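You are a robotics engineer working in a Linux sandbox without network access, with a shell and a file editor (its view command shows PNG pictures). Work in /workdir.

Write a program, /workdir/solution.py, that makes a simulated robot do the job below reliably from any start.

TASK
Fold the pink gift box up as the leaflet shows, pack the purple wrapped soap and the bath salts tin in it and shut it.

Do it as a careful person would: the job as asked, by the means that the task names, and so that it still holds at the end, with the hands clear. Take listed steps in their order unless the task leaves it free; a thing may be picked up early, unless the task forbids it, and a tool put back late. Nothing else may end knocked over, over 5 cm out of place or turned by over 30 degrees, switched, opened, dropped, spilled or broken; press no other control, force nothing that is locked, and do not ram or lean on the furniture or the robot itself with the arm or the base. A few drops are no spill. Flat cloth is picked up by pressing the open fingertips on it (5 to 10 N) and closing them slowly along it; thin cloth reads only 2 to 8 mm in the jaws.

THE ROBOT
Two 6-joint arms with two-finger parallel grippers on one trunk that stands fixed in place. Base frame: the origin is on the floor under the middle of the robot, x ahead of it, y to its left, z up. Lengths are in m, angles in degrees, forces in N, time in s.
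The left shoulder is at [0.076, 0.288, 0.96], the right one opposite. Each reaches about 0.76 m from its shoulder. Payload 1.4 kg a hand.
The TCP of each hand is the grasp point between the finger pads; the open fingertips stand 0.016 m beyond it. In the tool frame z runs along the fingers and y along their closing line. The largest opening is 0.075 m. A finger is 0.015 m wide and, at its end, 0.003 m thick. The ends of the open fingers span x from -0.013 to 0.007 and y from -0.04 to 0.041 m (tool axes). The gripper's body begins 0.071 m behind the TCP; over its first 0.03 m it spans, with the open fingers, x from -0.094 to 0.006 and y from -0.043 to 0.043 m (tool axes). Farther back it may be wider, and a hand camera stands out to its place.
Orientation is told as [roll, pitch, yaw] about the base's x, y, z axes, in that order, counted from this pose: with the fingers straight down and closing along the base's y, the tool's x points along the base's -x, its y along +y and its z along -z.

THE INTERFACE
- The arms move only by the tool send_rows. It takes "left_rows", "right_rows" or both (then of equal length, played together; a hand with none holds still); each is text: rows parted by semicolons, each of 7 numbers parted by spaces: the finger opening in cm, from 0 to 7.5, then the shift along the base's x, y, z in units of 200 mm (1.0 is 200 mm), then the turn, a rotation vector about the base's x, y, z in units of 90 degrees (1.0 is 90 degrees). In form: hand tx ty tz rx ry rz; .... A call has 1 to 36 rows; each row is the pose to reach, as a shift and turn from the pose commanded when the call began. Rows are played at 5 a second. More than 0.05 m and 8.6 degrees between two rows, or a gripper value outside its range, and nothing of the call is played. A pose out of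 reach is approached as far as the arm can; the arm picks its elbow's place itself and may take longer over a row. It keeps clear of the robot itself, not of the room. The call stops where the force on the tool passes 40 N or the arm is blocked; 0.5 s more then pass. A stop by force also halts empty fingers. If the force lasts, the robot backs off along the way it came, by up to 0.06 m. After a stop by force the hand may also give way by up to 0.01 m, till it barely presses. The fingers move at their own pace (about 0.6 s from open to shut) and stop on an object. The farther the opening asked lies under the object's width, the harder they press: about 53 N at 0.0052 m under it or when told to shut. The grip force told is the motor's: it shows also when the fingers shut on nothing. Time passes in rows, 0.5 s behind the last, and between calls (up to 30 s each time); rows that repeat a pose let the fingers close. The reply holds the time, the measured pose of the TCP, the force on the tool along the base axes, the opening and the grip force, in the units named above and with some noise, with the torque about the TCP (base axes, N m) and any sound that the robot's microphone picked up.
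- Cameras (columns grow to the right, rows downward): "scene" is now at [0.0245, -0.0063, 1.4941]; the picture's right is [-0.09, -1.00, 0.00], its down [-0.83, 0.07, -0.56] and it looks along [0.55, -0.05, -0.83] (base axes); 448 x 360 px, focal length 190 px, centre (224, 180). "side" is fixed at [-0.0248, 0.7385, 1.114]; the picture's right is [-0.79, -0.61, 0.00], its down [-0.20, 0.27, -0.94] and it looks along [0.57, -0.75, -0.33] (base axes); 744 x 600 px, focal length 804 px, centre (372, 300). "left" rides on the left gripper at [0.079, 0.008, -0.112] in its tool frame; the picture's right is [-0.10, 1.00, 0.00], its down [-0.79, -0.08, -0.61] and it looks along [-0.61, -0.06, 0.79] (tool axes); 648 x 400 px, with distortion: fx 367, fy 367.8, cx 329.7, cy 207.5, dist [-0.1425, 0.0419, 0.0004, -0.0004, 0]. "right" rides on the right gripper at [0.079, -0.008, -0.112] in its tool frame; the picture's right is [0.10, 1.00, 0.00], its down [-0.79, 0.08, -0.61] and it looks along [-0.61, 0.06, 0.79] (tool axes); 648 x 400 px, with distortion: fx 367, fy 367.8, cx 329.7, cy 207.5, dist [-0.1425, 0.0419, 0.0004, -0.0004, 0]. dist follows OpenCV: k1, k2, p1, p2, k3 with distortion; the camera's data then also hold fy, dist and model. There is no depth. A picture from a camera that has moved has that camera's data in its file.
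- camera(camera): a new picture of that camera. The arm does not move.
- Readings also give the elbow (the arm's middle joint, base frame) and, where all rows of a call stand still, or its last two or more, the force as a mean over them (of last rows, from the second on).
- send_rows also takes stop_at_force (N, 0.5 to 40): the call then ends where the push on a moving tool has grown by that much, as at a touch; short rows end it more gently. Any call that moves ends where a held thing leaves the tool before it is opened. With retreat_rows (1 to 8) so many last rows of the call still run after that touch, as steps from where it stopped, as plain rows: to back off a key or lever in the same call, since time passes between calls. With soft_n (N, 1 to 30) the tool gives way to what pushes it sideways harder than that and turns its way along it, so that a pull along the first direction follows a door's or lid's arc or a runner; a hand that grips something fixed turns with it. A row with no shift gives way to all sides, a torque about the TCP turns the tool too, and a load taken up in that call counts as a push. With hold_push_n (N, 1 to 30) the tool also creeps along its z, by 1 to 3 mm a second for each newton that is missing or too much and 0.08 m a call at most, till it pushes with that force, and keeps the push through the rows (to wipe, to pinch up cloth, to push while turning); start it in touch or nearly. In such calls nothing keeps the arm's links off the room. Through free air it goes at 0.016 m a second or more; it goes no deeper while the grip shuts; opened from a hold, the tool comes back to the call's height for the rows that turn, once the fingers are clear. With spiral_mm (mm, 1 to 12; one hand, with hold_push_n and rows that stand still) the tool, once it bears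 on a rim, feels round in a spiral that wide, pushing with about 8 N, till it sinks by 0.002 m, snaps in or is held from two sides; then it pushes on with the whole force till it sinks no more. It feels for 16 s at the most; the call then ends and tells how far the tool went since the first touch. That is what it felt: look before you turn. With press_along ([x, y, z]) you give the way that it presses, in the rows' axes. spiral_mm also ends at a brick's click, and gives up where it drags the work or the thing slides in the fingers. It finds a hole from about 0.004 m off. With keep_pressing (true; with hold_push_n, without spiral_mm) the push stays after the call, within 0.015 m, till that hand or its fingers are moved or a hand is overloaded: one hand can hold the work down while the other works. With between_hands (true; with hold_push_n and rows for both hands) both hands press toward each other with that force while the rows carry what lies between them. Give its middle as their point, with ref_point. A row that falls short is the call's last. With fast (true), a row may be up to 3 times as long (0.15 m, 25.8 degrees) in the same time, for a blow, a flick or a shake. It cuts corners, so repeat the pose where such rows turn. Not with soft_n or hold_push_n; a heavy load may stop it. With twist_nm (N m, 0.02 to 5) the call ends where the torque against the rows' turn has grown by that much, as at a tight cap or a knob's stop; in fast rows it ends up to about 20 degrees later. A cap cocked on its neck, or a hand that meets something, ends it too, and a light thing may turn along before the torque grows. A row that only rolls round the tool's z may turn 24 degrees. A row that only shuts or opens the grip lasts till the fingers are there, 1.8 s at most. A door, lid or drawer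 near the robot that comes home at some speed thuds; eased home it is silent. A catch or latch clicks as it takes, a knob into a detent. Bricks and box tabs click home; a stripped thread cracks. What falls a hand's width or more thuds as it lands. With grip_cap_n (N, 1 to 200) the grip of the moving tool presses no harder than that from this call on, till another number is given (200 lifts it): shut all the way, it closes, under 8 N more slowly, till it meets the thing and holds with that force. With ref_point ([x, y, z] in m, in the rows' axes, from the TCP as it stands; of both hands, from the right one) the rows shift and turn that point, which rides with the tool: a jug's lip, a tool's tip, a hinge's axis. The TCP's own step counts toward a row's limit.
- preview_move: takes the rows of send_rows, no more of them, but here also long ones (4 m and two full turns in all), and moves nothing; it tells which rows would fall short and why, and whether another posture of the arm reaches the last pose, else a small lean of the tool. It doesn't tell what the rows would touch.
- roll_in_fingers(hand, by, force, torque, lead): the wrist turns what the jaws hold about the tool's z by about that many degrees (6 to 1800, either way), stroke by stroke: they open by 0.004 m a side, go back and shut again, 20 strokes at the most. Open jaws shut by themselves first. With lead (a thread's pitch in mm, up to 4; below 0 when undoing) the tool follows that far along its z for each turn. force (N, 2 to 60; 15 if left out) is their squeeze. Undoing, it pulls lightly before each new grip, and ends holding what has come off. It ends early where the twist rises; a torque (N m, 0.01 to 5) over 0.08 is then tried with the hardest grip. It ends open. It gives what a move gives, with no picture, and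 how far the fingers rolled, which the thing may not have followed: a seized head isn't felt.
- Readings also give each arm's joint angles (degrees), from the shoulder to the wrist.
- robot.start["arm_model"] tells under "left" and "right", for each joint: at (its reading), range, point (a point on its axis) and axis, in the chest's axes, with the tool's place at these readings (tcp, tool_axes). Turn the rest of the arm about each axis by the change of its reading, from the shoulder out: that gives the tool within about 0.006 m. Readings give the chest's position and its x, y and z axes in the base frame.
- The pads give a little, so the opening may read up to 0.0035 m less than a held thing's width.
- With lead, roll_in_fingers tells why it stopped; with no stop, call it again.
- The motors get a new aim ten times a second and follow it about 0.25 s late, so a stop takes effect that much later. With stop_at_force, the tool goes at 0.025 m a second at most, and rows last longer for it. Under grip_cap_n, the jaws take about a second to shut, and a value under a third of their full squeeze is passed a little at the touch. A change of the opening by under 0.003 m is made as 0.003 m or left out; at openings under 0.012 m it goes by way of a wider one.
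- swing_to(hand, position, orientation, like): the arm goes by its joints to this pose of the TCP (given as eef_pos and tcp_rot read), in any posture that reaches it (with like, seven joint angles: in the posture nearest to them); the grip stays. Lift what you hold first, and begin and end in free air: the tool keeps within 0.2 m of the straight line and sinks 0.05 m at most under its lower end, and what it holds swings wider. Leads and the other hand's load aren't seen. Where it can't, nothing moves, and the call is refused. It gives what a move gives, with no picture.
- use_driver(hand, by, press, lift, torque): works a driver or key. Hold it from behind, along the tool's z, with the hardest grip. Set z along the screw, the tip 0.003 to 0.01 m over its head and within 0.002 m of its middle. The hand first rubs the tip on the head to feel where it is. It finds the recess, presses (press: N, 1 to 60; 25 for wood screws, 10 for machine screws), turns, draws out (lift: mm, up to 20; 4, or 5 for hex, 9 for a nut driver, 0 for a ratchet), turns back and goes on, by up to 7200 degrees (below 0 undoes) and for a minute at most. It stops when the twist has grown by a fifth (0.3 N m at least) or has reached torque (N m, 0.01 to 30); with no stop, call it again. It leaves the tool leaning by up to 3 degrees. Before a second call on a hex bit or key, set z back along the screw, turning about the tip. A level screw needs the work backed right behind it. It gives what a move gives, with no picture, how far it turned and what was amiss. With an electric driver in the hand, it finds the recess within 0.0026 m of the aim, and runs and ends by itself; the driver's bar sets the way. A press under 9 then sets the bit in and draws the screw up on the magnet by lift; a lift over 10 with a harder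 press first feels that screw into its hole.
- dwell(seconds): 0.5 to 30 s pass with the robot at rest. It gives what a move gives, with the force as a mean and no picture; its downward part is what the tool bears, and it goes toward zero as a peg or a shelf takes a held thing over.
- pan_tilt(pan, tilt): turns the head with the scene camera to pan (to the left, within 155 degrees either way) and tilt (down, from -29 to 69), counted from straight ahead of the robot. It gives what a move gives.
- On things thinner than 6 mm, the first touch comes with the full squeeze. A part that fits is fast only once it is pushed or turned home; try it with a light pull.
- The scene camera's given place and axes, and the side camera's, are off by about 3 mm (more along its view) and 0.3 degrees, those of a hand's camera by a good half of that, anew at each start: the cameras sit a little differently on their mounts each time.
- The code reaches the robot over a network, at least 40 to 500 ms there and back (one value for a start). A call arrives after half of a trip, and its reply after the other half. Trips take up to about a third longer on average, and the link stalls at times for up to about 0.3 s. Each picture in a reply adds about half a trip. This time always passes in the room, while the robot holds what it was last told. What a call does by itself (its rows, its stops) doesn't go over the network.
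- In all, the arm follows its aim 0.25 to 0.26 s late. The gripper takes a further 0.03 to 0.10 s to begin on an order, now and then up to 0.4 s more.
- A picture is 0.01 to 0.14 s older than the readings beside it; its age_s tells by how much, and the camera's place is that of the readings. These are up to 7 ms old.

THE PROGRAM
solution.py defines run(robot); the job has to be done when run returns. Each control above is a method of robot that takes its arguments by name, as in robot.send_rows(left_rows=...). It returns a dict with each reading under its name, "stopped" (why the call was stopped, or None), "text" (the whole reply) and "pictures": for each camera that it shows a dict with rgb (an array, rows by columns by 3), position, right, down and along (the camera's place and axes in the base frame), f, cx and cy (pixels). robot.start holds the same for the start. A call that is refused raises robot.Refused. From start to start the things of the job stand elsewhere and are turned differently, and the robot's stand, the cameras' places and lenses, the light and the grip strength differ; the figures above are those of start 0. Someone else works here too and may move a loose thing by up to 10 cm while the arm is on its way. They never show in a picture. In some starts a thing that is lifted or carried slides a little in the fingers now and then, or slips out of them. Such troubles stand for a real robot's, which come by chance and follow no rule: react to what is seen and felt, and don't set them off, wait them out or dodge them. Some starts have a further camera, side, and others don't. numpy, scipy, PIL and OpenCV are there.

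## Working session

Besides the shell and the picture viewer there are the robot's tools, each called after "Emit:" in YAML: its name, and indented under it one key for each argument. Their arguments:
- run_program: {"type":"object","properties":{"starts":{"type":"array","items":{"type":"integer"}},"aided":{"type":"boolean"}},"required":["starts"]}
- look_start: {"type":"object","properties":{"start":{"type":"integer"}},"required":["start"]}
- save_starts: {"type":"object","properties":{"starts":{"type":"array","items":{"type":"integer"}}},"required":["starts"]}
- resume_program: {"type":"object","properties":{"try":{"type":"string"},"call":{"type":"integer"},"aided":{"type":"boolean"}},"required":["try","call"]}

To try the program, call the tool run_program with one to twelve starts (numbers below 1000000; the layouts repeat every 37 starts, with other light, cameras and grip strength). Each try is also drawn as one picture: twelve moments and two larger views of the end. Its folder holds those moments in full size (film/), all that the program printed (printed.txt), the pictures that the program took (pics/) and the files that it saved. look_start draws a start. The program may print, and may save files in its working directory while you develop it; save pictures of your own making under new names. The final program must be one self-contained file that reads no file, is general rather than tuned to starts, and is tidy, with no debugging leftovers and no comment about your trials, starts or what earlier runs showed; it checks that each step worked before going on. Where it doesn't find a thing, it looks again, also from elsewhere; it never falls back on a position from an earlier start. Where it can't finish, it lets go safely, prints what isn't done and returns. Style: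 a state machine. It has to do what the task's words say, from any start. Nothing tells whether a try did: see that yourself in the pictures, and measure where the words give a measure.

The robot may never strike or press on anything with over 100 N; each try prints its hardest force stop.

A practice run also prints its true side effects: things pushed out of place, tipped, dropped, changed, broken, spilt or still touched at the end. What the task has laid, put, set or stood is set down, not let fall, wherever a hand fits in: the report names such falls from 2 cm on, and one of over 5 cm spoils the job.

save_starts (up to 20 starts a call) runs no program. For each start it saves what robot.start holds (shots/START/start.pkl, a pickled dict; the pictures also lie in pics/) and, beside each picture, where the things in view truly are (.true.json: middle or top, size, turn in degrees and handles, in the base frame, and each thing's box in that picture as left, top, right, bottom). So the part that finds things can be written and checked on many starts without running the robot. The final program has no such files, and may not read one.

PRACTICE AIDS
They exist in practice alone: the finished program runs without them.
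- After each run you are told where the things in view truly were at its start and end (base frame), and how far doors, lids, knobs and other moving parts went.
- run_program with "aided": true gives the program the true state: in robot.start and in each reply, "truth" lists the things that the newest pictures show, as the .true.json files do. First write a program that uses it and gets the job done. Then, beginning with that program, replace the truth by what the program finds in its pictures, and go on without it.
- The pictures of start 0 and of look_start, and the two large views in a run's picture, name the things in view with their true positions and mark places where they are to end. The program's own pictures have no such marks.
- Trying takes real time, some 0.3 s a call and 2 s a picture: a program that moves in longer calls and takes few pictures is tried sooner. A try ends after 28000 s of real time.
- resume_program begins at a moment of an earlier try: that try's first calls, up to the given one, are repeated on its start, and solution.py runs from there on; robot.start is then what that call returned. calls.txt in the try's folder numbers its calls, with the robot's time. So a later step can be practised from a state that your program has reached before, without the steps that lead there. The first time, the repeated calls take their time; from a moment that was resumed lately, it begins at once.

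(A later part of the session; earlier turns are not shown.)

```bash
cd /workdir; ls; ls src dev; wc -l src/*; tail -30 /tmp/dry/28/out.txt
```

```text
dev
pics
runs
shots
solution.py
src
start0
view
dev:
armmodel.py
base.py
body.py
box.py
build.py
cal.pkl
dry.py
dry2.py
e1.py
e10.py
e11.py
e12.py
e13.py
e14.py
e15.py
e16.py
e17.py
e18.py
e19.py
e2.py
e20.py
e21.py
e22.py
e23.py
e24.py
e25.py
e26.py
e27.py
e28.py
e29.py
e3.py
e30.py
e31.py
e32.py
e33.py
e34.py
e35.py
e36.py
e37.py
e38.py
e39.py
e4.py
e40.py
e41.py
e42.py
e43.py
e44.py
e45.py
e46.py
e5.py
e6.py
e7.py
e8.py
e9.py
ed.py
f1.py
fine.sh
flatfit.py
layouts.pkl
lib.py
lib0.py
log.sh
mk.sh
ops.py
out.sh
part.sh
plan.py
prim.py
rect.py
rob.py
sheet.py
show.py
st.py
strokes.py
sum.sh
t1.py
t10.py
t2.py
t3.py
t4.py
t5.py
t6.py
t7.py
t8.py
t9.py
top.py
trace.py
v1.py
v2.py
v3.py
v4.py
x1.py
x2.py
x3.py
x4.py
x5.py
x6.py
x7.py

src:
10_geometry.py
15_arm.py
20_card.py
30_vision.py
35_room.py
40_motion.py
50_planner.py
60_bench.py
70_skills.py
75_pack.py
80_job.py
90_dev.py
   133 src/10_geometry.py
   128 src/15_arm.py
   156 src/20_card.py
   191 src/30_vision.py
    90 src/35_room.py
   223 src/40_motion.py
   223 src/50_planner.py
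   270 src/60_bench.py
   519 src/70_skills.py
   206 src/75_pack.py
   166 src/80_job.py
   140 src/90_dev.py
  2445 total
[2 t6 c0] SEEN 495,133,721 yaw 169.0 
[3 t10 c8] == CARRY for fold the right side left roll=240 lean=0 cost=0.00 -> 475,173,721 yaw 169.0 
[8 t26 c8] SEEN 450,198,721 yaw 169.0 
[9 t28 c8] == WORK fold the right side left flip=-1 tilt=0 y=-12 dip=8 most=28 behind=12.80 cost=0.08
[9 t28 c8] CRASH Traceback (most recent call last):
  File "/tmp/dry/sol2289.py", line 2454, in run
    DEV.job.run()
    ~~~~~~~~~~~^^
  File "/tmp/dry/sol2289.py", line 2167, in run
    state = state()
  File "/tmp/dry/sol2289.py", line 2294, in work
    self.skill.do(self.bench, *self.picks)
    ~~~~~~~~~~~~~^^^^^^^^^^^^^^^^^^^^^^^^^
  File "/tmp/dry/sol2289.py", line 1657, in do
    bench.approach(arm, *self.hovering(bench.box, o)[:2])
    ~~~~~~~~~~~~~~^^^^^^^^^^^^^^^^^^^^^^^^^^^^^^^^^^^^^^^
  File "/tmp/dry/sol2289.py", line 1284, in approach
    self.travel(arm, pose, opening)
    ~~~~~~~~~~~^^^^^^^^^^^^^^^^^^^^
  File "/tmp/dry/sol2289.py", line 1193, in travel
    arm.go(*keys, *[Key(opening=opening)] * 3 * (opening != arm.opening), step=0.04, turn_step=7.5, grip_cap_n=200)
                   ~~~~~~~~~~~~~~~~~~~~~~~~~~~^~~~~~~~~~~~~~~~~~~~~~~~~~
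TypeError: can't multiply sequence by non-int of type 'numpy.bool'

[9 t28 c8] END  {'fold the right side': 1} setbacks 0
```

```bash
cd /workdir; cat src/10_geometry.py src/15_arm.py src/20_card.py
```

```text
"""Folds the pink gift box as its leaflet shows, packs the soap and the tin in it and shuts it.

The box is tracked as a tree of hinged panels that is fitted to the hand cameras' pictures. The same
pictures calibrate the arms. A state machine works on the first goal of the leaflet that the tracked
box does not meet, and looks again after every step.

Base-frame lengths are in m. Places on the card are in mm, and hinge angles are in degrees.
"""
import collections
import contextlib
import copy
import functools
import itertools
import re
from types import SimpleNamespace

import cv2
import numpy as np
from scipy.optimize import least_squares
from scipy.sparse import coo_matrix
from scipy.sparse.csgraph import dijkstra
from scipy.spatial import cKDTree
from scipy.spatial.transform import Rotation

HANDS = ('left', 'right')
OTHER = {'left': 'right', 'right': 'left'}
EX, EY, EZ = np.eye(3)
NONE = np.zeros(3)
DOWN = np.diag([-1.0, 1.0, -1.0])
TABLE = 0.72
MM = 0.001


class Setback(Exception):
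    """A step cannot go on as planned."""


# ---------------------------------------------------------------- geometry

def unit(v):
    return np.asarray(v, float) / np.linalg.norm(v)


def turn(vector):
    return cv2.Rodrigues(np.asarray(vector, float))[0]


def rotvec(R):
    return Rotation.from_matrix(R).as_rotvec()


def frame(R=np.eye(3), p=NONE):
    T = np.eye(4)
    T[:3, :3], T[:3, 3] = R, p
    return T


def shift(p):
    return frame(p=p)


def inv(T):
    return frame(T[:3, :3].T, -T[:3, :3].T @ T[:3, 3])


def apply(T, points):
    """Points carried by one pose, or by each of many."""
    points = np.asarray(points, float)
    if T.ndim == 2:
        return points @ T[:3, :3].T + T[:3, 3]
    return points @ np.swapaxes(T[:, :3, :3], 1, 2) + T[:, None, :3, 3]


def about(point, vector):
    R = turn(vector)
    return frame(R, point - R @ point)


def gap(A, B):
    """Shift and turn that take the pose B to A."""
    return np.r_[A[:3, 3] - B[:3, 3], rotvec(A[:3, :3] @ B[:3, :3].T)]


def square(axes):
    u, _, vt = np.linalg.svd(np.array(axes, float).T)
    return u @ vt


def from_rpy(angles):
    return Rotation.from_euler('xyz', angles, degrees=True).as_matrix() @ DOWN


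def to_rpy(R):
    return Rotation.from_matrix(R @ DOWN).as_euler('xyz', degrees=True)


def lying(x, y, yaw, z=TABLE + 1.5 * MM):
    return frame(turn(EZ * np.radians(yaw)), (x, y, z))


def heading(T):
    return np.degrees(np.arctan2(T[1, 0], T[0, 0]))


def wrapped(degrees):
    return (degrees + 180) % 360 - 180


def way(degrees):
    """A direction in a plane, as a complex number."""
    return np.exp(1j * np.radians(degrees))


def choices(**values):
    return [SimpleNamespace(**dict(zip(values, v))) for v in itertools.product(*values.values())]


class Block:
    """A cuboid obstacle."""

    def __init__(self, pose, low, high):
        low, high = np.array(low, float), np.array(high, float)
        self.pose, self.half = pose @ shift((low + high) / 2), (high - low) / 2
        self.into = inv(self.pose)

    def distance(self, points):
        d = np.abs(apply(self.into, points)) - self.half
        return np.linalg.norm(np.maximum(d, 0), axis=-1) + np.minimum(d.max(-1), 0)

    def grid(self, count=2):
        return apply(self.pose, np.array(list(itertools.product(np.linspace(-1, 1, count), repeat=3))) * self.half)


# ---------------------------------------------------------------- the arms' shape

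TIP = np.array([0, 0, 0.016])
# Along a finger: z, least x, greatest x and thickness, in the tool frame.
FINGER = np.array([(-71, -94, 8, 29), (-65, -90, 8, 27), (-52, -60, 8, 23), (-40, -38, 8, 19), (-30, -28, 7.5, 16),
                   (-20, -20, 7, 13), (-10, -15, 6.5, 10), (0, -11, 6, 7), (8, -8, 5.5, 5), (16, -5, 5, 3)]) * MM
TRUNK = Block(np.eye(4), (-0.2, -0.15, 0.3), (0.125, 0.15, 1.5))
SHELF = Block(np.eye(4), (-0.12, -0.42, 0.79), (0.168, 0.42, 0.86))
# The joints trail their command by friction (radians), and give way to a load (N m per radian).
LAG = np.radians([0.25, 0.8, 0.5, 0.5, 0.45, 0.38])
STIFFNESS = np.array([80, 80, 80, 10, 10, 10.0])
# An arm counts as blocked if its tool stays much farther than this behind its command.
MOST_LEAD = 0.08


@functools.lru_cache(64)
def hand_parts(opening):
    """Points on the two fingers, the gripper's body, its motor and its camera, in the tool frame."""
    finger = np.array([(x, y, z) for z, x0, x1, thick in FINGER[1:]
                       for x in np.linspace(x0, x1, 2 + int((x1 - x0) / 0.022))
                       for y in (opening / 2, min(opening / 2 + thick, 0.05))])
    body = [(x, y, z) for x in (-94, -69, -44, -19, 6) for y in (-44, -22, 0, 22, 44) for z in (-71, -92)]
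    motor = [(-44 + 30 * d.real, 30 * d.imag, z) for d in way(np.arange(8) * 45) for z in (-120, -150, -175, -197)]
    camera = [(82 + x, y, -122 + z) for x, z in ((-20, 0), (20, 0), (0, 20), (0, -20)) for y in (-22, 22)]
    camera += [(x, 0, -126) for x in (0, 20, 40)]
    return finger, finger * [1, -1, 1], np.array(body) * MM, np.array(motor) * MM, np.array(camera) * MM


def hand_distance(points, opening):
    """Roughly how far points in the tool frame lie outside the hand."""
    x, y, z = points[..., 0], np.abs(points[..., 1]), points[..., 2]
    x0, x1, thick = (np.interp(z, FINGER[:, 0], column) for column in FINGER.T[1:])
    fingers = [(x0 - x) * np.interp(z, (-0.05, -0.02), (0.5, 0.9)), x - x1, opening / 2 - y,
               y - np.minimum(opening / 2 + thick, 0.05), z - 0.016, -0.075 - z]
    body = [np.abs(x + 0.044) - 0.05, y - 0.044, np.abs(z + 0.083) - 0.012]
    motor = [np.hypot(x + 0.044, y) - 0.03, np.abs(z + 0.145) - 0.052]
    camera = [np.abs(x - 0.082) - 0.02, y - 0.022, np.abs(z + 0.122) - 0.02]
    return functools.reduce(np.minimum, [functools.reduce(np.maximum, part) for part in (fingers, body, motor, camera)])


class Chain:
    """Kinematics of one arm."""

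    def __init__(self, model, chest):
        self.used = [i for i, (low, high) in enumerate(model['range']) if high > low]
        self.zero = np.radians(model['at'])[self.used]
        self.low, self.high = np.radians(model['range'])[self.used].T
        self.point = np.array(model['point'])[self.used] + chest
        self.axis = np.array([unit(model['axis'][i]) for i in self.used])
        self.tool = frame(square(model['tool_axes']), np.add(model['tcp'], chest))

    def adjusted(self, offsets, moved):
        """The chain with offsets on its joints' readings, and moved as a whole."""
        chain = copy.copy(self)
        chain.zero, chain.tool = self.zero - offsets, moved @ self.tool
        chain.point, chain.axis = apply(moved, self.point), self.axis @ moved[:3, :3].T
        return chain

    def links(self, joints):
        """For many postures, how each link has moved from where the model has it."""
        T, links = np.eye(4), []
        for point, axis, angle in zip(self.point, self.axis, (np.atleast_2d(joints) - self.zero).T[..., None, None]):
            K, M = np.cross(np.eye(3), axis), np.tile(np.eye(4), (len(angle), 1, 1))
            M[:, :3, :3] += np.sin(angle) * K + (1 - np.cos(angle)) * (K @ K)
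            M[:, :3, 3] = point - M[:, :3, :3] @ point
            T = T @ M
            links.append(T)
        return links

    def poses(self, joints):
        return self.links(joints)[-1] @ self.tool

    def yields(self, joints, force, contact):
        """For many postures, how far the joints and the TCP must be sent on to push with a point of the tool."""
        links = np.stack(self.links(joints), 1)
        axes = np.einsum('nkij,kj->nki', links[..., :3, :3], self.axis)
        points = np.einsum('nkij,kj->nki', links[..., :3, :3], self.point) + links[..., :3, 3]
        tool = links[:, -1] @ self.tool
        leads = np.cross(axes, apply(tool, [contact]) - points) @ force / STIFFNESS
        return leads, np.linalg.norm(np.einsum('nk,nki->ni', leads, np.cross(axes, tool[:, None, :3, 3] - points)), axis=1)

    def wrist(self):
        return self.point[5] + self.axis[5] * ((self.point[4] - self.point[5]) @ self.axis[5])

    def solve(self, poses):
        """Joint angles for many poses, and how far (m) each is out of reach."""
        def signed(a, b, axis):
            return np.arctan2(np.sum(np.cross(a, b) * axis, -1), np.sum(a * b, -1))

        sign, (_, side0, _, _, fifth0, sixth0) = np.sign(self.axis[0, 2]), self.axis
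        up = self.axis[0] * sign
        out0 = np.cross(side0, up)
        p = (np.r_[self.point[1:4], [self.wrist()]] - self.point[0]) @ (out0 + 1j * up)
        M = np.asarray(poses) @ inv(self.tool)
        R = M[:, :3, :3]
        wrist, sixth = R @ self.wrist() + M[:, :3, 3] - self.point[0], R @ sixth0
        pan = np.arctan2(wrist @ side0, wrist @ out0)[:, None]
        out, side = np.cos(pan) * out0 + np.sin(pan) * side0, np.cos(pan) * side0 - np.sin(pan) * out0
        fifth = np.cross(side, sixth) * np.sign(np.cross(side0, sixth0) @ fifth0)
        fifth /= np.linalg.norm(fifth, axis=1)[:, None] + 1e-12
        pitch = (np.sum(fifth * out, 1) + 1j * fifth @ up) / (fifth0 @ (out0 + 1j * up))
        span = np.sum(wrist * out, 1) + 1j * wrist @ up - (p[3] - p[2]) * pitch - p[0]
        a, b, c = abs(p[1] - p[0]), abs(p[2] - p[1]), abs(span)
        elbow = span / c * a * np.exp(1j * np.arccos(np.clip((a * a + c * c - b * b) / (2 * a * c), -1, 1)))
        upper, fore = elbow / (p[1] - p[0]), (span - elbow) / (p[2] - p[1])
        joints = self.zero + np.c_[pan * sign, -np.angle(upper), -np.angle(fore / upper), -np.angle(pitch / fore),
                                   signed(np.cross(fifth, side), sixth, fifth)
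                                   - signed(np.cross(fifth0, side0), sixth0, fifth0), signed(fifth, R @ fifth0, sixth)]
        middle = (self.low + self.high) / 2
        return (joints - middle + np.pi) % (2 * np.pi) - np.pi + middle, np.maximum(c - a - b, 0)

    def ease(self, poses):
        """Joint angles for many poses, and how far they are from their limits: 1 is ample, below 0 is too near."""
        joints, short = self.solve(poses)
        low = np.degrees(joints - self.low) - [0, 0, 20, 0, 15, 0]
        high = np.degrees(self.high - joints) - [0, 0, 15, 0, 15, 0]
        return joints, np.minimum(low, high).min(1) / 10 - 100 * short

    def body(self, joints, opening):
        """Points of the hand, then centres of spheres along the wrist and the forearm; with their radii."""
        links, hand, wrist = self.links(joints), np.vstack(hand_parts(opening)), self.wrist()
        out = unit(self.point[4] - wrist)
        points = np.concatenate([apply(links[5] @ self.tool, hand),
                                 apply(links[3], [wrist + out * 0.035, wrist + out * 0.06]),
                                 apply(links[2], np.linspace(self.point[2], self.point[3], 6))], 1)
        return points, np.r_[np.zeros(len(hand)), 0.033, 0.033, [0.038] * 5, 0.045]


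# ---------------------------------------------------------------- the card

def mirrored(points):
    return [(-x, y) for x, y in reversed(points)]


def both_halves(points):
    return points + mirrored(points)


def layout():
    """Per panel: parent, a point of its crease, the way out from there and its outline, in the flat blank.

    The origin is the middle of the base; the lid lies toward +y. The base and the back wall both turn
    on their common crease, which always rests on the table.
    """
    panels = {
        'base': (None, (0, 71.5), (0, -1), both_halves([(81.5, -71.5), (81.5, 71.5)])),
        'front wall': ('base', (0, -71.5), (0, -1), both_halves([(81.5, -122.6), (81.5, -71.5)])),
        'wall top': ('front wall', (0, -122.6), (0, -1), both_halves([(78, -129.3), (78.5, -122.6)])),
        'inner wall': ('wall top', (0, -129.3), (0, -1), both_halves([(76, -178.5), (78, -129.3)])),
        'back wall': (None, (0, 71.5), (0, 1), both_halves([(81, 71.5), (81, 122.7)])),
        'lid': ('back wall', (0, 122.7), (0, 1), both_halves([(77.1, 122.7), (77.1, 255.6)])),
        'flap': ('lid', (0, 255.6), (0, 1), both_halves([(72, 255.6), (61, 298)]))}
    for name, sign in (('right', 1), ('left', -1)):
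        own, side = list if sign > 0 else mirrored, name + ' side'
        panels[side] = ('base', (81.5 * sign, 0), (sign, 0),
                        own([(81.5, -68.2), (132.7, -68.2), (132.7, 68.2), (81.5, 68.2)]))
        panels[name + ' front ear'] = (side, (107.8 * sign, -68.2), (0, -1), own(
            [(84.3, -68.2), (84.3, -126.5), (121, -126.5), (131.3, -106.5), (131.3, -68.2)]))
        panels[name + ' back ear'] = (side, (107.8 * sign, 68.2), (0, 1), own(
            [(131.3, 68.2), (131.3, 106), (121, 126.5), (84.3, 126.5), (84.3, 68.2)]))
        panels[name + ' wing'] = ('lid', (77.1 * sign, 205), (sign, 0), own(
            [(77.1, 128.5), (86, 131), (100, 144), (120.5, 176), (120.5, 233), (77.1, 248)]))
    return panels


LAYOUT = layout()
PANELS = list(LAYOUT)
SIDES = ('left side', 'right side')
FRONT_EARS = ('left front ear', 'right front ear')
BACK_EARS = ('left back ear', 'right back ear')
FRONT = ('front wall', 'wall top', 'inner wall')
WINGS = ('left wing', 'right wing')
HALF_CARD = 1.5


def parent(name):
    return LAYOUT[name][0]


def opposite(side):
    return SIDES[1 - SIDES.index(side)]


def family(name):
    """A panel and all that hang on it."""
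    return {name}.union(*(family(k) for k in PANELS if parent(k) == name))


def crease(name):
    """Frame of a crease in the flat blank: x outward, y along the crease, z up."""
    _, point, out, _ = LAYOUT[name]
    out = np.r_[out, 0.0]
    return frame(np.array([out, np.cross(EZ, out), EZ]).T, np.r_[point, 0] * MM)


def bend(degrees):
    return frame(turn(-EY * np.radians(degrees)))


CREASES = {name: crease(name) for name in PANELS}
CARRIES = np.array([[k in family(j) for j in PANELS] for k in PANELS])


def card_shape():
    """Points along the panels' rims, and the planes that bound each panel as a solid."""
    rim = SimpleNamespace(point=[], out=[], panel=[], length=[])
    planes, is_cut = np.zeros((len(PANELS), 8, 4)), np.zeros((len(PANELS), 8), bool)
    for k, name in enumerate(PANELS):
        corners = np.c_[LAYOUT[name][3], np.zeros(len(LAYOUT[name][3]))] * MM
        creases = [inv(CREASES[j]) for j in PANELS if j == name or parent(j) == name]
        planes[k], planes[k, 1] = (0, 0, 1, HALF_CARD * MM), (0, 0, -1, HALF_CARD * MM)
        for i, (a, b) in enumerate(zip(corners, np.roll(corners, -1, 0))):
            length, out = np.linalg.norm(b - a), np.cross(unit(b - a), EZ)
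            planes[k, 2 + i] = np.r_[out, out @ a]
            is_cut[k, 2 + i] = all(np.abs(apply(C, [a, b])[:, 0]).max() > 0.1 * MM for C in creases)
            count = max(1, round(length / 0.007))
            for t in (np.arange(count) + 0.5) / count:
                for values, value in zip(vars(rim).values(), (a + (b - a) * t, out, k, length / count)):
                    values.append(value)
    return SimpleNamespace(**{k: np.array(v) for k, v in vars(rim).items()}), planes, is_cut


RIM, PLANES, IS_CUT = card_shape()


class Box:
    """Where the card lies on the table, and the angles of its hinges."""

    def __init__(self, place, angle=None):
        self.place, self.angle = place, angle or dict.fromkeys(PANELS, 0.0)

    def at(self, place):
        return Box(place, self.angle)

    def bent(self, angles):
        return Box(self.place, {**self.angle, **angles})

    def frames(self):
        """Per panel, the pose that takes the flat blank's points to where they are."""
        frames = {None: self.place}
        for name, C in CREASES.items():
            frames[name] = frames[parent(name)] @ C @ bend(self.angle[name]) @ inv(C)
        return frames

    def stack(self):
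        return np.array([self.frames[name] for name in PANELS])

    def rim(self):
        T = self.stack[RIM.panel]
        return np.einsum('nij,nj->ni', T[:, :3, :3], RIM.point) + T[:, :3, 3]

    def hinge(self, name):
        return self.frames[parent(name)] @ CREASES[name]

    def point(self, x, y, z, name=None):
        return apply(self.frames[name], np.array([x, y, z]) * MM)

    def behind(self, name, x, y, off=0):
        """Middle of the shut fingertips when they stand off mm from a panel's outer face."""
        return self.point(x, y, -4.5 - off, name)

    def block(self, name):
        outline = np.array(LAYOUT[name][3])
        return Block(self.frames[name], np.r_[outline.min(0), -HALF_CARD] * MM, np.r_[outline.max(0), HALF_CARD] * MM)

    def cast(self, eye, rays):
        """Per ray: the inverse of its length to the card (0 for a miss), and whether it meets a pink face."""
        normals = np.einsum('kij,kpj->kpi', self.stack[:, :3, :3], PLANES[..., :3])
        height = PLANES[..., 3] + np.einsum('kpi,ki->kp', normals, self.stack[:, :3, 3] - eye)
        slopes = (normals / (height + 1e-9)[..., None]).astype(np.float32)
        rays = np.ascontiguousarray(rays.T, np.float32)
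        near, pink = np.zeros(rays.shape[1], np.float32), np.zeros(rays.shape[1], bool)
        for slope, facing, cut in zip(slopes, height < 0, IS_CUT):
            s = slope @ rays
            enter = s[facing].min(0, initial=1e3)
            hit = (enter > s[~facing].max(0, initial=0)) & (enter > near)
            near[hit] = enter[hit]
            pink[hit] = s[facing & cut][:, hit].min(0, initial=2e3) > enter[hit]
        return near, pink
```

```bash
cd /workdir; cat src/30_vision.py src/35_room.py
```

```text
# ---------------------------------------------------------------- fitting the card to pictures

class View:
    """A picture freed of its lens distortion, with the pose that its camera is believed to have."""

    def __init__(self, picture, pose):
        rgb, self.pose, self.f = picture['rgb'], pose, picture['f']
        centre = np.array([picture['cx'], picture['cy']]) - 0.5
        lens = np.array([[self.f, 0, centre[0]], [0, picture.get('fy', self.f), centre[1]], [0, 0, 1]])
        border = np.array([48, 24]) * ('dist' in picture)
        self.centre, self.size = centre + border, np.array(rgb.shape[1::-1]) + 2 * border
        plain = np.array([[self.f, 0, self.centre[0]], [0, self.f, self.centre[1]], [0, 0, 1]])
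        maps = cv2.initUndistortRectifyMap(lens, np.array(picture.get('dist', np.zeros(5)), float), None, plain,
                                           tuple(map(int, self.size)), cv2.CV_32FC1)
        self.rgb = cv2.remap(rgb, *maps, cv2.INTER_LINEAR, borderMode=cv2.BORDER_REPLICATE)
        self.clear = cv2.remap(np.pad(np.ones(np.subtract(rgb.shape[:2], 6), np.uint8), 3), *maps, cv2.INTER_NEAREST)
        r, g, b = self.colours(0.7)
        # Where the light burns the card out it is white, not pink.
        white, dark, purple = np.maximum(b - 205, 0), np.maximum(60 - r, 0), np.maximum(b - r - 20, 0)
        self.pink = np.clip(r + b - 2 * g + 0.8 * white - 0.5 * dark - 6 * purple, -25, 70)

    def colours(self, blur):
        return cv2.split(cv2.GaussianBlur(self.rgb.astype(np.float32), (0, 0), blur))

    def project(self, points):
        """Pixels and depths."""
        p = apply(inv(self.pose), points)
        return p[..., :2] / np.maximum(p[..., 2:], 0.01) * self.f + self.centre, p[..., 2]

    def rays(self, pixels):
        return np.c_[(pixels - self.centre) / self.f, np.ones(len(pixels))] @ self.pose[:3, :3].T

    def on_level(self, pixels, z):
        rays = self.rays(pixels)
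        return self.pose[:3, 3] + rays * ((z - self.pose[2, 3]) / np.minimum(rays[:, 2:], -1e-3))

    @staticmethod
    def read(image, pixels):
        rows = np.asarray(pixels, np.float32).reshape(-1, pixels.shape[-2], 2)
        if not rows.size:
            return np.zeros(pixels.shape[:-1], image.dtype)
        parts = [cv2.remap(image, rows[i:i + 30000], None, cv2.INTER_LINEAR) for i in range(0, len(rows), 30000)]
        return np.concatenate(parts).reshape(pixels.shape[:-1])

    def hide(self, points, margin=5):
        """Leaves out the part of the picture that a convex thing with these points covers."""
        pixels, depth = self.project(points)
        if (depth > 0.02).sum() > 2:
            hull = cv2.convexHull(np.clip(pixels[depth > 0.02], -3000, 3000).astype(np.int32))
            cv2.fillConvexPoly(self.clear, hull, 0)
            cv2.polylines(self.clear, [hull], True, 0, 2 * margin)

    def edges(self, box, every=1):
        """The rim points at which this view should see pink end, each with the way out of the pink."""
        eye, R = self.pose[:3, 3], box.stack[RIM.panel[::every], :3, :3]
        up, out = np.r_[R[:, :, 2], -R[:, :, 2]], np.tile(np.einsum('nij,nj->ni', R, RIM.out[::every]), (2, 1))
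        points = np.tile(box.rim[::every], (2, 1)) + up * HALF_CARD * MM
        pixels, depth = self.project(points)
        facing = np.maximum(np.sum(up * (eye - points), 1), np.sum(out * (eye - points), 1)) > 0
        i = np.flatnonzero(facing & (depth > 0.04) & (self.read(self.clear, pixels) > 0))
        along = self.project(points[i] + MM * np.cross(up[i], out[i]))[0] - pixels[i]
        scale = np.linalg.norm(along, axis=1) + 1e-9
        across = along[:, ::-1] * [1, -1] / scale[:, None]
        near, pink = (v.reshape(4, -1) for v in box.cast(eye, self.rays(np.vstack([pixels[i] + d * across for d in (-1, 1, -6, 6)]))))
        keep = (pink[0] != pink[1]) & (pink[2] != pink[3]) & (near[:2].max(0) * (depth[i] - 0.004) < 1) & (scale * depth[i] > 0.25 * MM * self.f)
        i, across = i[keep], (across * np.where(pink[:1].T, 1, -1))[keep]
        return SimpleNamespace(point=points[i], pixel=pixels[i], depth=depth[i], across=across,
                               panel=np.tile(RIM.panel[::every], 2)[i],
                               length=np.tile(RIM.length[::every], 2)[i] * scale[keep] * every / MM)

    def steps(self, edges, reach):
        """Offsets across the edges, and by how much the pink drops at each."""
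        offsets = np.arange(-reach - 1.5, reach + 1.51, 0.5)
        line = edges.pixel[:, None] + offsets[:, None] * edges.across[:, None]
        along = edges.across[:, None, ::-1] * [1, -1]
        pink = np.mean([self.read(self.pink, line + t * along) for t in (-4, -2, 0, 2, 4)], 0)
        seen = self.read(self.clear, line)
        drop = (pink[:, :-6] + pink[:, 1:-5] - pink[:, 5:-1] - pink[:, 6:]) / 2
        return offsets[3:-3], drop * seen[:, :-6] * seen[:, 6:]

    def odds(self):
        """From -1 where there is no card to 1 where there is."""
        return np.clip((cv2.GaussianBlur(self.pink, (0, 0), 1.2) - 17) / 12, -1, 1) * self.clear

    def agreement(self, box, every=2):
        """Pixels of the card's edges that the picture bears out, less those that it does not, plus pink covered."""
        edges = self.edges(box, every)
        offsets, drop = self.steps(edges, 2.5)
        found = (np.minimum(drop / 28, 1) * (1 - (offsets / 4) ** 2)).max(1, initial=0)
        grid = np.mgrid[4:self.size[0]:8, 4:self.size[1]:8].reshape(2, -1).T
        grid = grid[self.clear[grid[:, 1], grid[:, 0]] > 0]
        pink = box.cast(self.pose[:3, 3], self.rays(grid))[1]
        return edges.length @ (found - 0.4) + 2.5 * self.odds[grid[pink, 1], grid[pink, 0]].sum()


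def search(views, images, points, weights, place, reach, swing, step=0.012, turn_step=8.0):
    """The place near a given one at which the weighted points gather the most of the images."""
    x, y, yaw = *place[:2, 3], heading(place)
    for _ in range(3):
        xs, ys, yaws = (c + np.arange(-np.ceil(r / s), np.ceil(r / s) + 1) * s for c, r, s in (
            (x, np.ravel(reach)[0], step), (y, np.ravel(reach)[-1], step), (yaw, swing, turn_step)))
        spots = np.array([(a, b, 0) for a in xs for b in ys])[:, None]
        scores = np.array([sum(view.read(image, view.project(apply(lying(0, 0, a, place[2, 3]), points) + spots)[0])
                               for view, image in zip(views, images)) @ weights for a in yaws])
        i, j = np.unravel_index(scores.argmax(), scores.shape)
        x, y, yaw = *spots[j, 0, :2], yaws[i]
        reach, swing, step, turn_step = step, min(swing, turn_step), step / 3, turn_step / 3
    return lying(x, y, yaw, place[2, 3]), scores.max() / np.abs(weights).sum()


def relocate(views, box, reach, swing, steps=(0.01, 6), skip=()):
    """Finds the box, folded as it is, after it has moved."""
    keep = ~np.isin(RIM.panel, [PANELS.index(name) for name in skip])
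    inward = np.einsum('nij,nj->ni', box.stack[RIM.panel, :3, :3], RIM.out) * 0.004
    points = apply(inv(box.place), (box.rim - inward)[keep])[::4]
    images = [np.minimum(view.odds, 2 * view.odds) for view in views]
    return box.at(search(views, images, points, np.ones(len(points)), box.place, reach, swing, *steps)[0])


OWN = 3 + len(PANELS)


def sensitivity(view, box, e):
    """How far each edge point moves across its edge (pixels) with the box's place, its hinges and the view's pose."""
    H = np.array([box.hinge(name) for name in PANELS])
    slope = np.c_[e.across * view.f, -np.sum(e.across * (e.pixel - view.centre), 1)] / e.depth[:, None] @ view.pose[:3, :3].T
    moments = np.cross(e.point[:, None] - H[:, :3, 3], slope[:, None])
    return np.c_[slope[:, :2], np.cross(e.point - box.place[:3, 3], slope)[:, 2],
                 -np.einsum('nki,ki->nk', moments, H[:, :3, 1]) * CARRIES[e.panel],
                 -slope, -np.cross(e.point - view.pose[:3, 3], slope)]


def spreads(slide, hinges, wobble, views=1):
    return np.r_[slide, slide, slide / 0.15, np.radians([hinges[name] for name in PANELS]),
                 np.tile(np.repeat([wobble[0], np.radians(wobble[1])], 3), views)]


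def foreseen(view, box, wobble):
    """The information that a view would give on the box's place and hinges, and its number of edge points."""
    J = sensitivity(view, box, view.edges(box, 2))
    N = J.T @ J + np.diag(spreads(np.inf, dict.fromkeys(PANELS, np.inf), wobble) ** -2.0)
    return N[:OWN, :OWN] - N[:OWN, OWN:] @ np.linalg.solve(N[OWN:, OWN:], N[OWN:, :OWN]), 2 * len(J)


def refine(views, box, slide, hinges, wobble, reaches=(14, 8, 5, 3)):
    """Fits the box's place, its hinges and the views' poses to the edges in the views.

    slide (m), hinges (degrees per panel) and wobble (m and degrees) say how far these may be off. The result
    holds the box, corrected copies of the views, how many edge points were found and which panels were not.
    """
    views, spread = [copy.copy(view) for view in views], spreads(slide, hinges, wobble, len(views))
    prior, total = np.diag(spread ** -2.0), np.zeros(len(spread))
    for reach in reaches:
        rows, drops, panels = [], [], []
        for v, view in enumerate(views):
            e = view.edges(box)
            offsets, drop = view.steps(e, reach)
            J = np.zeros((len(drop), len(spread)))
            J[:, np.r_[:OWN, OWN + 6 * v:OWN + 6 * v + 6]] = sensitivity(view, box, e)
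            rows.append(J), drops.append(drop), panels.append(e.panel)
        J, drop, panels, step = np.vstack(rows), np.vstack(drops), np.concatenate(panels), np.zeros(len(spread))
        peak = np.pad((drop[:, 1:-1] >= drop[:, :-2]) & (drop[:, 1:-1] > drop[:, 2:]), ((0, 0), (1, 1)))
        strength, each = peak * np.clip(drop / 25 - 0.25, 0, 1), np.arange(len(drop))
        for window in np.geomspace(reach, max(0.8, reach / 4), 6):
            match = strength / (1 + ((offsets - (J @ step)[:, None]) / window) ** 2) ** 2
            j = np.clip(match.argmax(1), 1, len(offsets) - 2)
            a, b, c = (drop[each, j + d] for d in (-1, 0, 1))
            target = offsets[j] + 0.5 * np.clip(0.5 * (a - c) / np.minimum(a - 2 * b + c, -1e-6), -1, 1)
            weighted = J.T * match[each, j] / (1.5 * window) ** 2
            normal = weighted @ J + prior
            step = np.linalg.solve(normal, weighted @ target - prior @ total)
        total += step
        box = Box(lying(*box.place[:2, 3] + step[:2], heading(box.place) + np.degrees(step[2])),
                  {name: box.angle[name] + d for name, d in zip(PANELS, np.degrees(step[3:OWN]))})
        for view, d in zip(views, step[OWN:].reshape(-1, 6)):
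            view.pose = shift(d[:3]) @ about(view.pose[:3, 3], d[3:]) @ view.pose
    found, covariance = (strength[each, j] > 0.2) & (np.abs(target - J @ step) < 1.5), np.linalg.inv(normal)
    hits, tries = np.bincount(panels, found, len(PANELS)), np.bincount(panels, minlength=len(PANELS))
    return SimpleNamespace(box=box, views=views, count=found.sum(), expected=len(found), covariance=covariance,
                           share=found.sum() / max(len(found), 1), score=sum(view.agreement(box) for view in views),
                           doubt=dict(zip(PANELS, np.degrees(np.sqrt(np.diag(covariance)[3:OWN])))),
                           missed=[name for name, hit, n in zip(PANELS, hits, tries) if hit < 0.45 * n - 3])


def scan(views, box, name, low, high):
    """The box with one hinge at the angle that agrees best with the views."""
    trials = [box.bent({name: angle}) for angle in np.arange(low, high + 1, 3.0)]
    return max(trials, key=lambda trial: sum(view.agreement(trial) for view in views))


# ---------------------------------------------------------------- finding the furniture, the box and the gifts

LEAFLET = SimpleNamespace(width=0.425, height=0.26, back=0.15)
TRAY = np.array([0.19, 0.14])


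def patch(xs, ys):
    return np.array([(x, y, 0.0) for x in xs for y in ys])


def template(*parts):
    """Points and weights from pairs of points and their weight in all."""
    return np.vstack([p for p, _ in parts]), np.concatenate([np.full(len(p), w / len(p)) for p, w in parts])


def woodiness(view):
    r, g, b = view.colours(1.0)
    return np.clip(((r + g) / 2 - b - 48) / 15, -1, 1) * view.clear


def find_table(views):
    """Frame of the table's near edge, where the dark floor ends."""
    along = np.linspace(-0.45, 0.45, 40)
    images = [np.clip((view.colours(1.0)[0] - 135) / 50, -1, 1) * view.clear for view in views]
    parts = template((patch((0.006, 0.02, 0.04), along), 1), (patch((-0.006, -0.02, -0.04), along), -1))
    return search(views, images, *parts, lying(0.3, 0, 0, TABLE), (0.2, 0), 12, turn_step=3)


def find_leaflet(views, table):
    """Frame of the leaflet's foot: paper beyond it, wood before and beside it."""
    half = LEAFLET.width / 2
    sheet = patch((0.03, 0.1, 0.25, 0.5), np.linspace(0.008 - half, half - 0.008, 14))
    beside = patch((0.03, 0.1, 0.25, 0.4), (-half - 0.01, -half - 0.025, half + 0.01, half + 0.025))
    sheet, beside = (p[:, :1] * [LEAFLET.back, 0, LEAFLET.height] + p * EY for p in (sheet, beside))
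    parts = template((sheet, -1), (beside, 0.4), (patch((-0.008, -0.022), np.linspace(-half, half, 16)), 0.6))
    return search(views, [woodiness(view) for view in views], *parts, table @ shift((0.4, 0, 0)), (0.14, 0.35), 24, 0.015)


def outline(size, beyond, count=8):
    x, y = np.asarray(size) / 2 + beyond
    return np.r_[patch((-x, x), np.linspace(-y, y, count)), patch(np.linspace(-x, x, count), (-y, y))]


def find_tray(views, near, reach):
    """Frame of the tray: a rectangle that hides the wood."""
    parts = template((outline(TRAY, -0.008), -0.7), (outline(TRAY, -0.03), -0.3), (outline(TRAY, 0.009), 1))
    return search(views, [woodiness(view) for view in views], *parts, near, reach, 90, 0.015, 10)


def leaflet_corners(leaflet):
    return apply(leaflet, [(t * LEAFLET.back, y * LEAFLET.width / 2, t * LEAFLET.height) for t in (0, 1) for y in (-1, 1)])


def find_box(view, box, table):
    """Fits the box, folded as it is, to the scene camera's view of the whole table."""
    starts = [relocate([view], box.at(lying(table[0, 3] + 0.15, 0.1, yaw)), (0.2, 0.42), 45, (0.02, 9)) for yaw in range(0, 360, 90)]
    fits = [refine([view], start, 0.01, dict.fromkeys(PANELS, 0.1), (1e-5, 1e-3), (4, 3, 2)) for start in starts]
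    return max(fits, key=lambda fit: fit.score)


def ring(radius, count=16):
    return np.array([(p.real, p.imag, 0) for p in radius * way(np.arange(count) * 360 / count)])


class Gift:
    """A thing to pack. tint tells its colour from all others, and marks is the pattern of that colour on its top."""

    def __init__(self, name, size, force, tint, marks):
        self.name, self.size, self.force, self.tint, self.marks = name, np.array(size), force, tint, marks
        self.round = size[0] == size[1]
        # Its place on the table, or where it lies in the box's frame once it is packed.
        self.place = self.spot = None

    def find(self, views, near, reach):
        """The frame of its top, if the views show it."""
        images = [np.clip(self.tint(*view.colours(1.2)), -1, 1) * view.clear for view in views]
        near = lying(*near[:2], 0, TABLE + 0.003 + self.size[2])
        place, score = search(views, images, *self.marks, near, reach, 0 if self.round else 90, 0.008, 10)
        return place if score > 0.45 else None

    def block(self):
        return Block(self.place, -self.size * [0.5, 0.5, 1], self.size * [0.5, 0.5, 0])


def gifts():
    soap = np.array([0.084, 0.052])
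    return [Gift('purple wrapped soap', (*soap, 0.02), 15, lambda r, g, b: (np.minimum(b - g, 2 * (b - r) + 15) - 22) / 10,
                 template((outline(soap, -0.003), 1), (outline(soap, 0.022), -0.3), (outline(soap, -0.017), -0.3))),
            Gift('bath salts tin', (0.056, 0.056, 0.021), 40, lambda r, g, b: (g - r - 13) / 8,
                 template((ring(0.023), 1), (ring(0.017), 0.3), (ring(0.031), -1)))]
```

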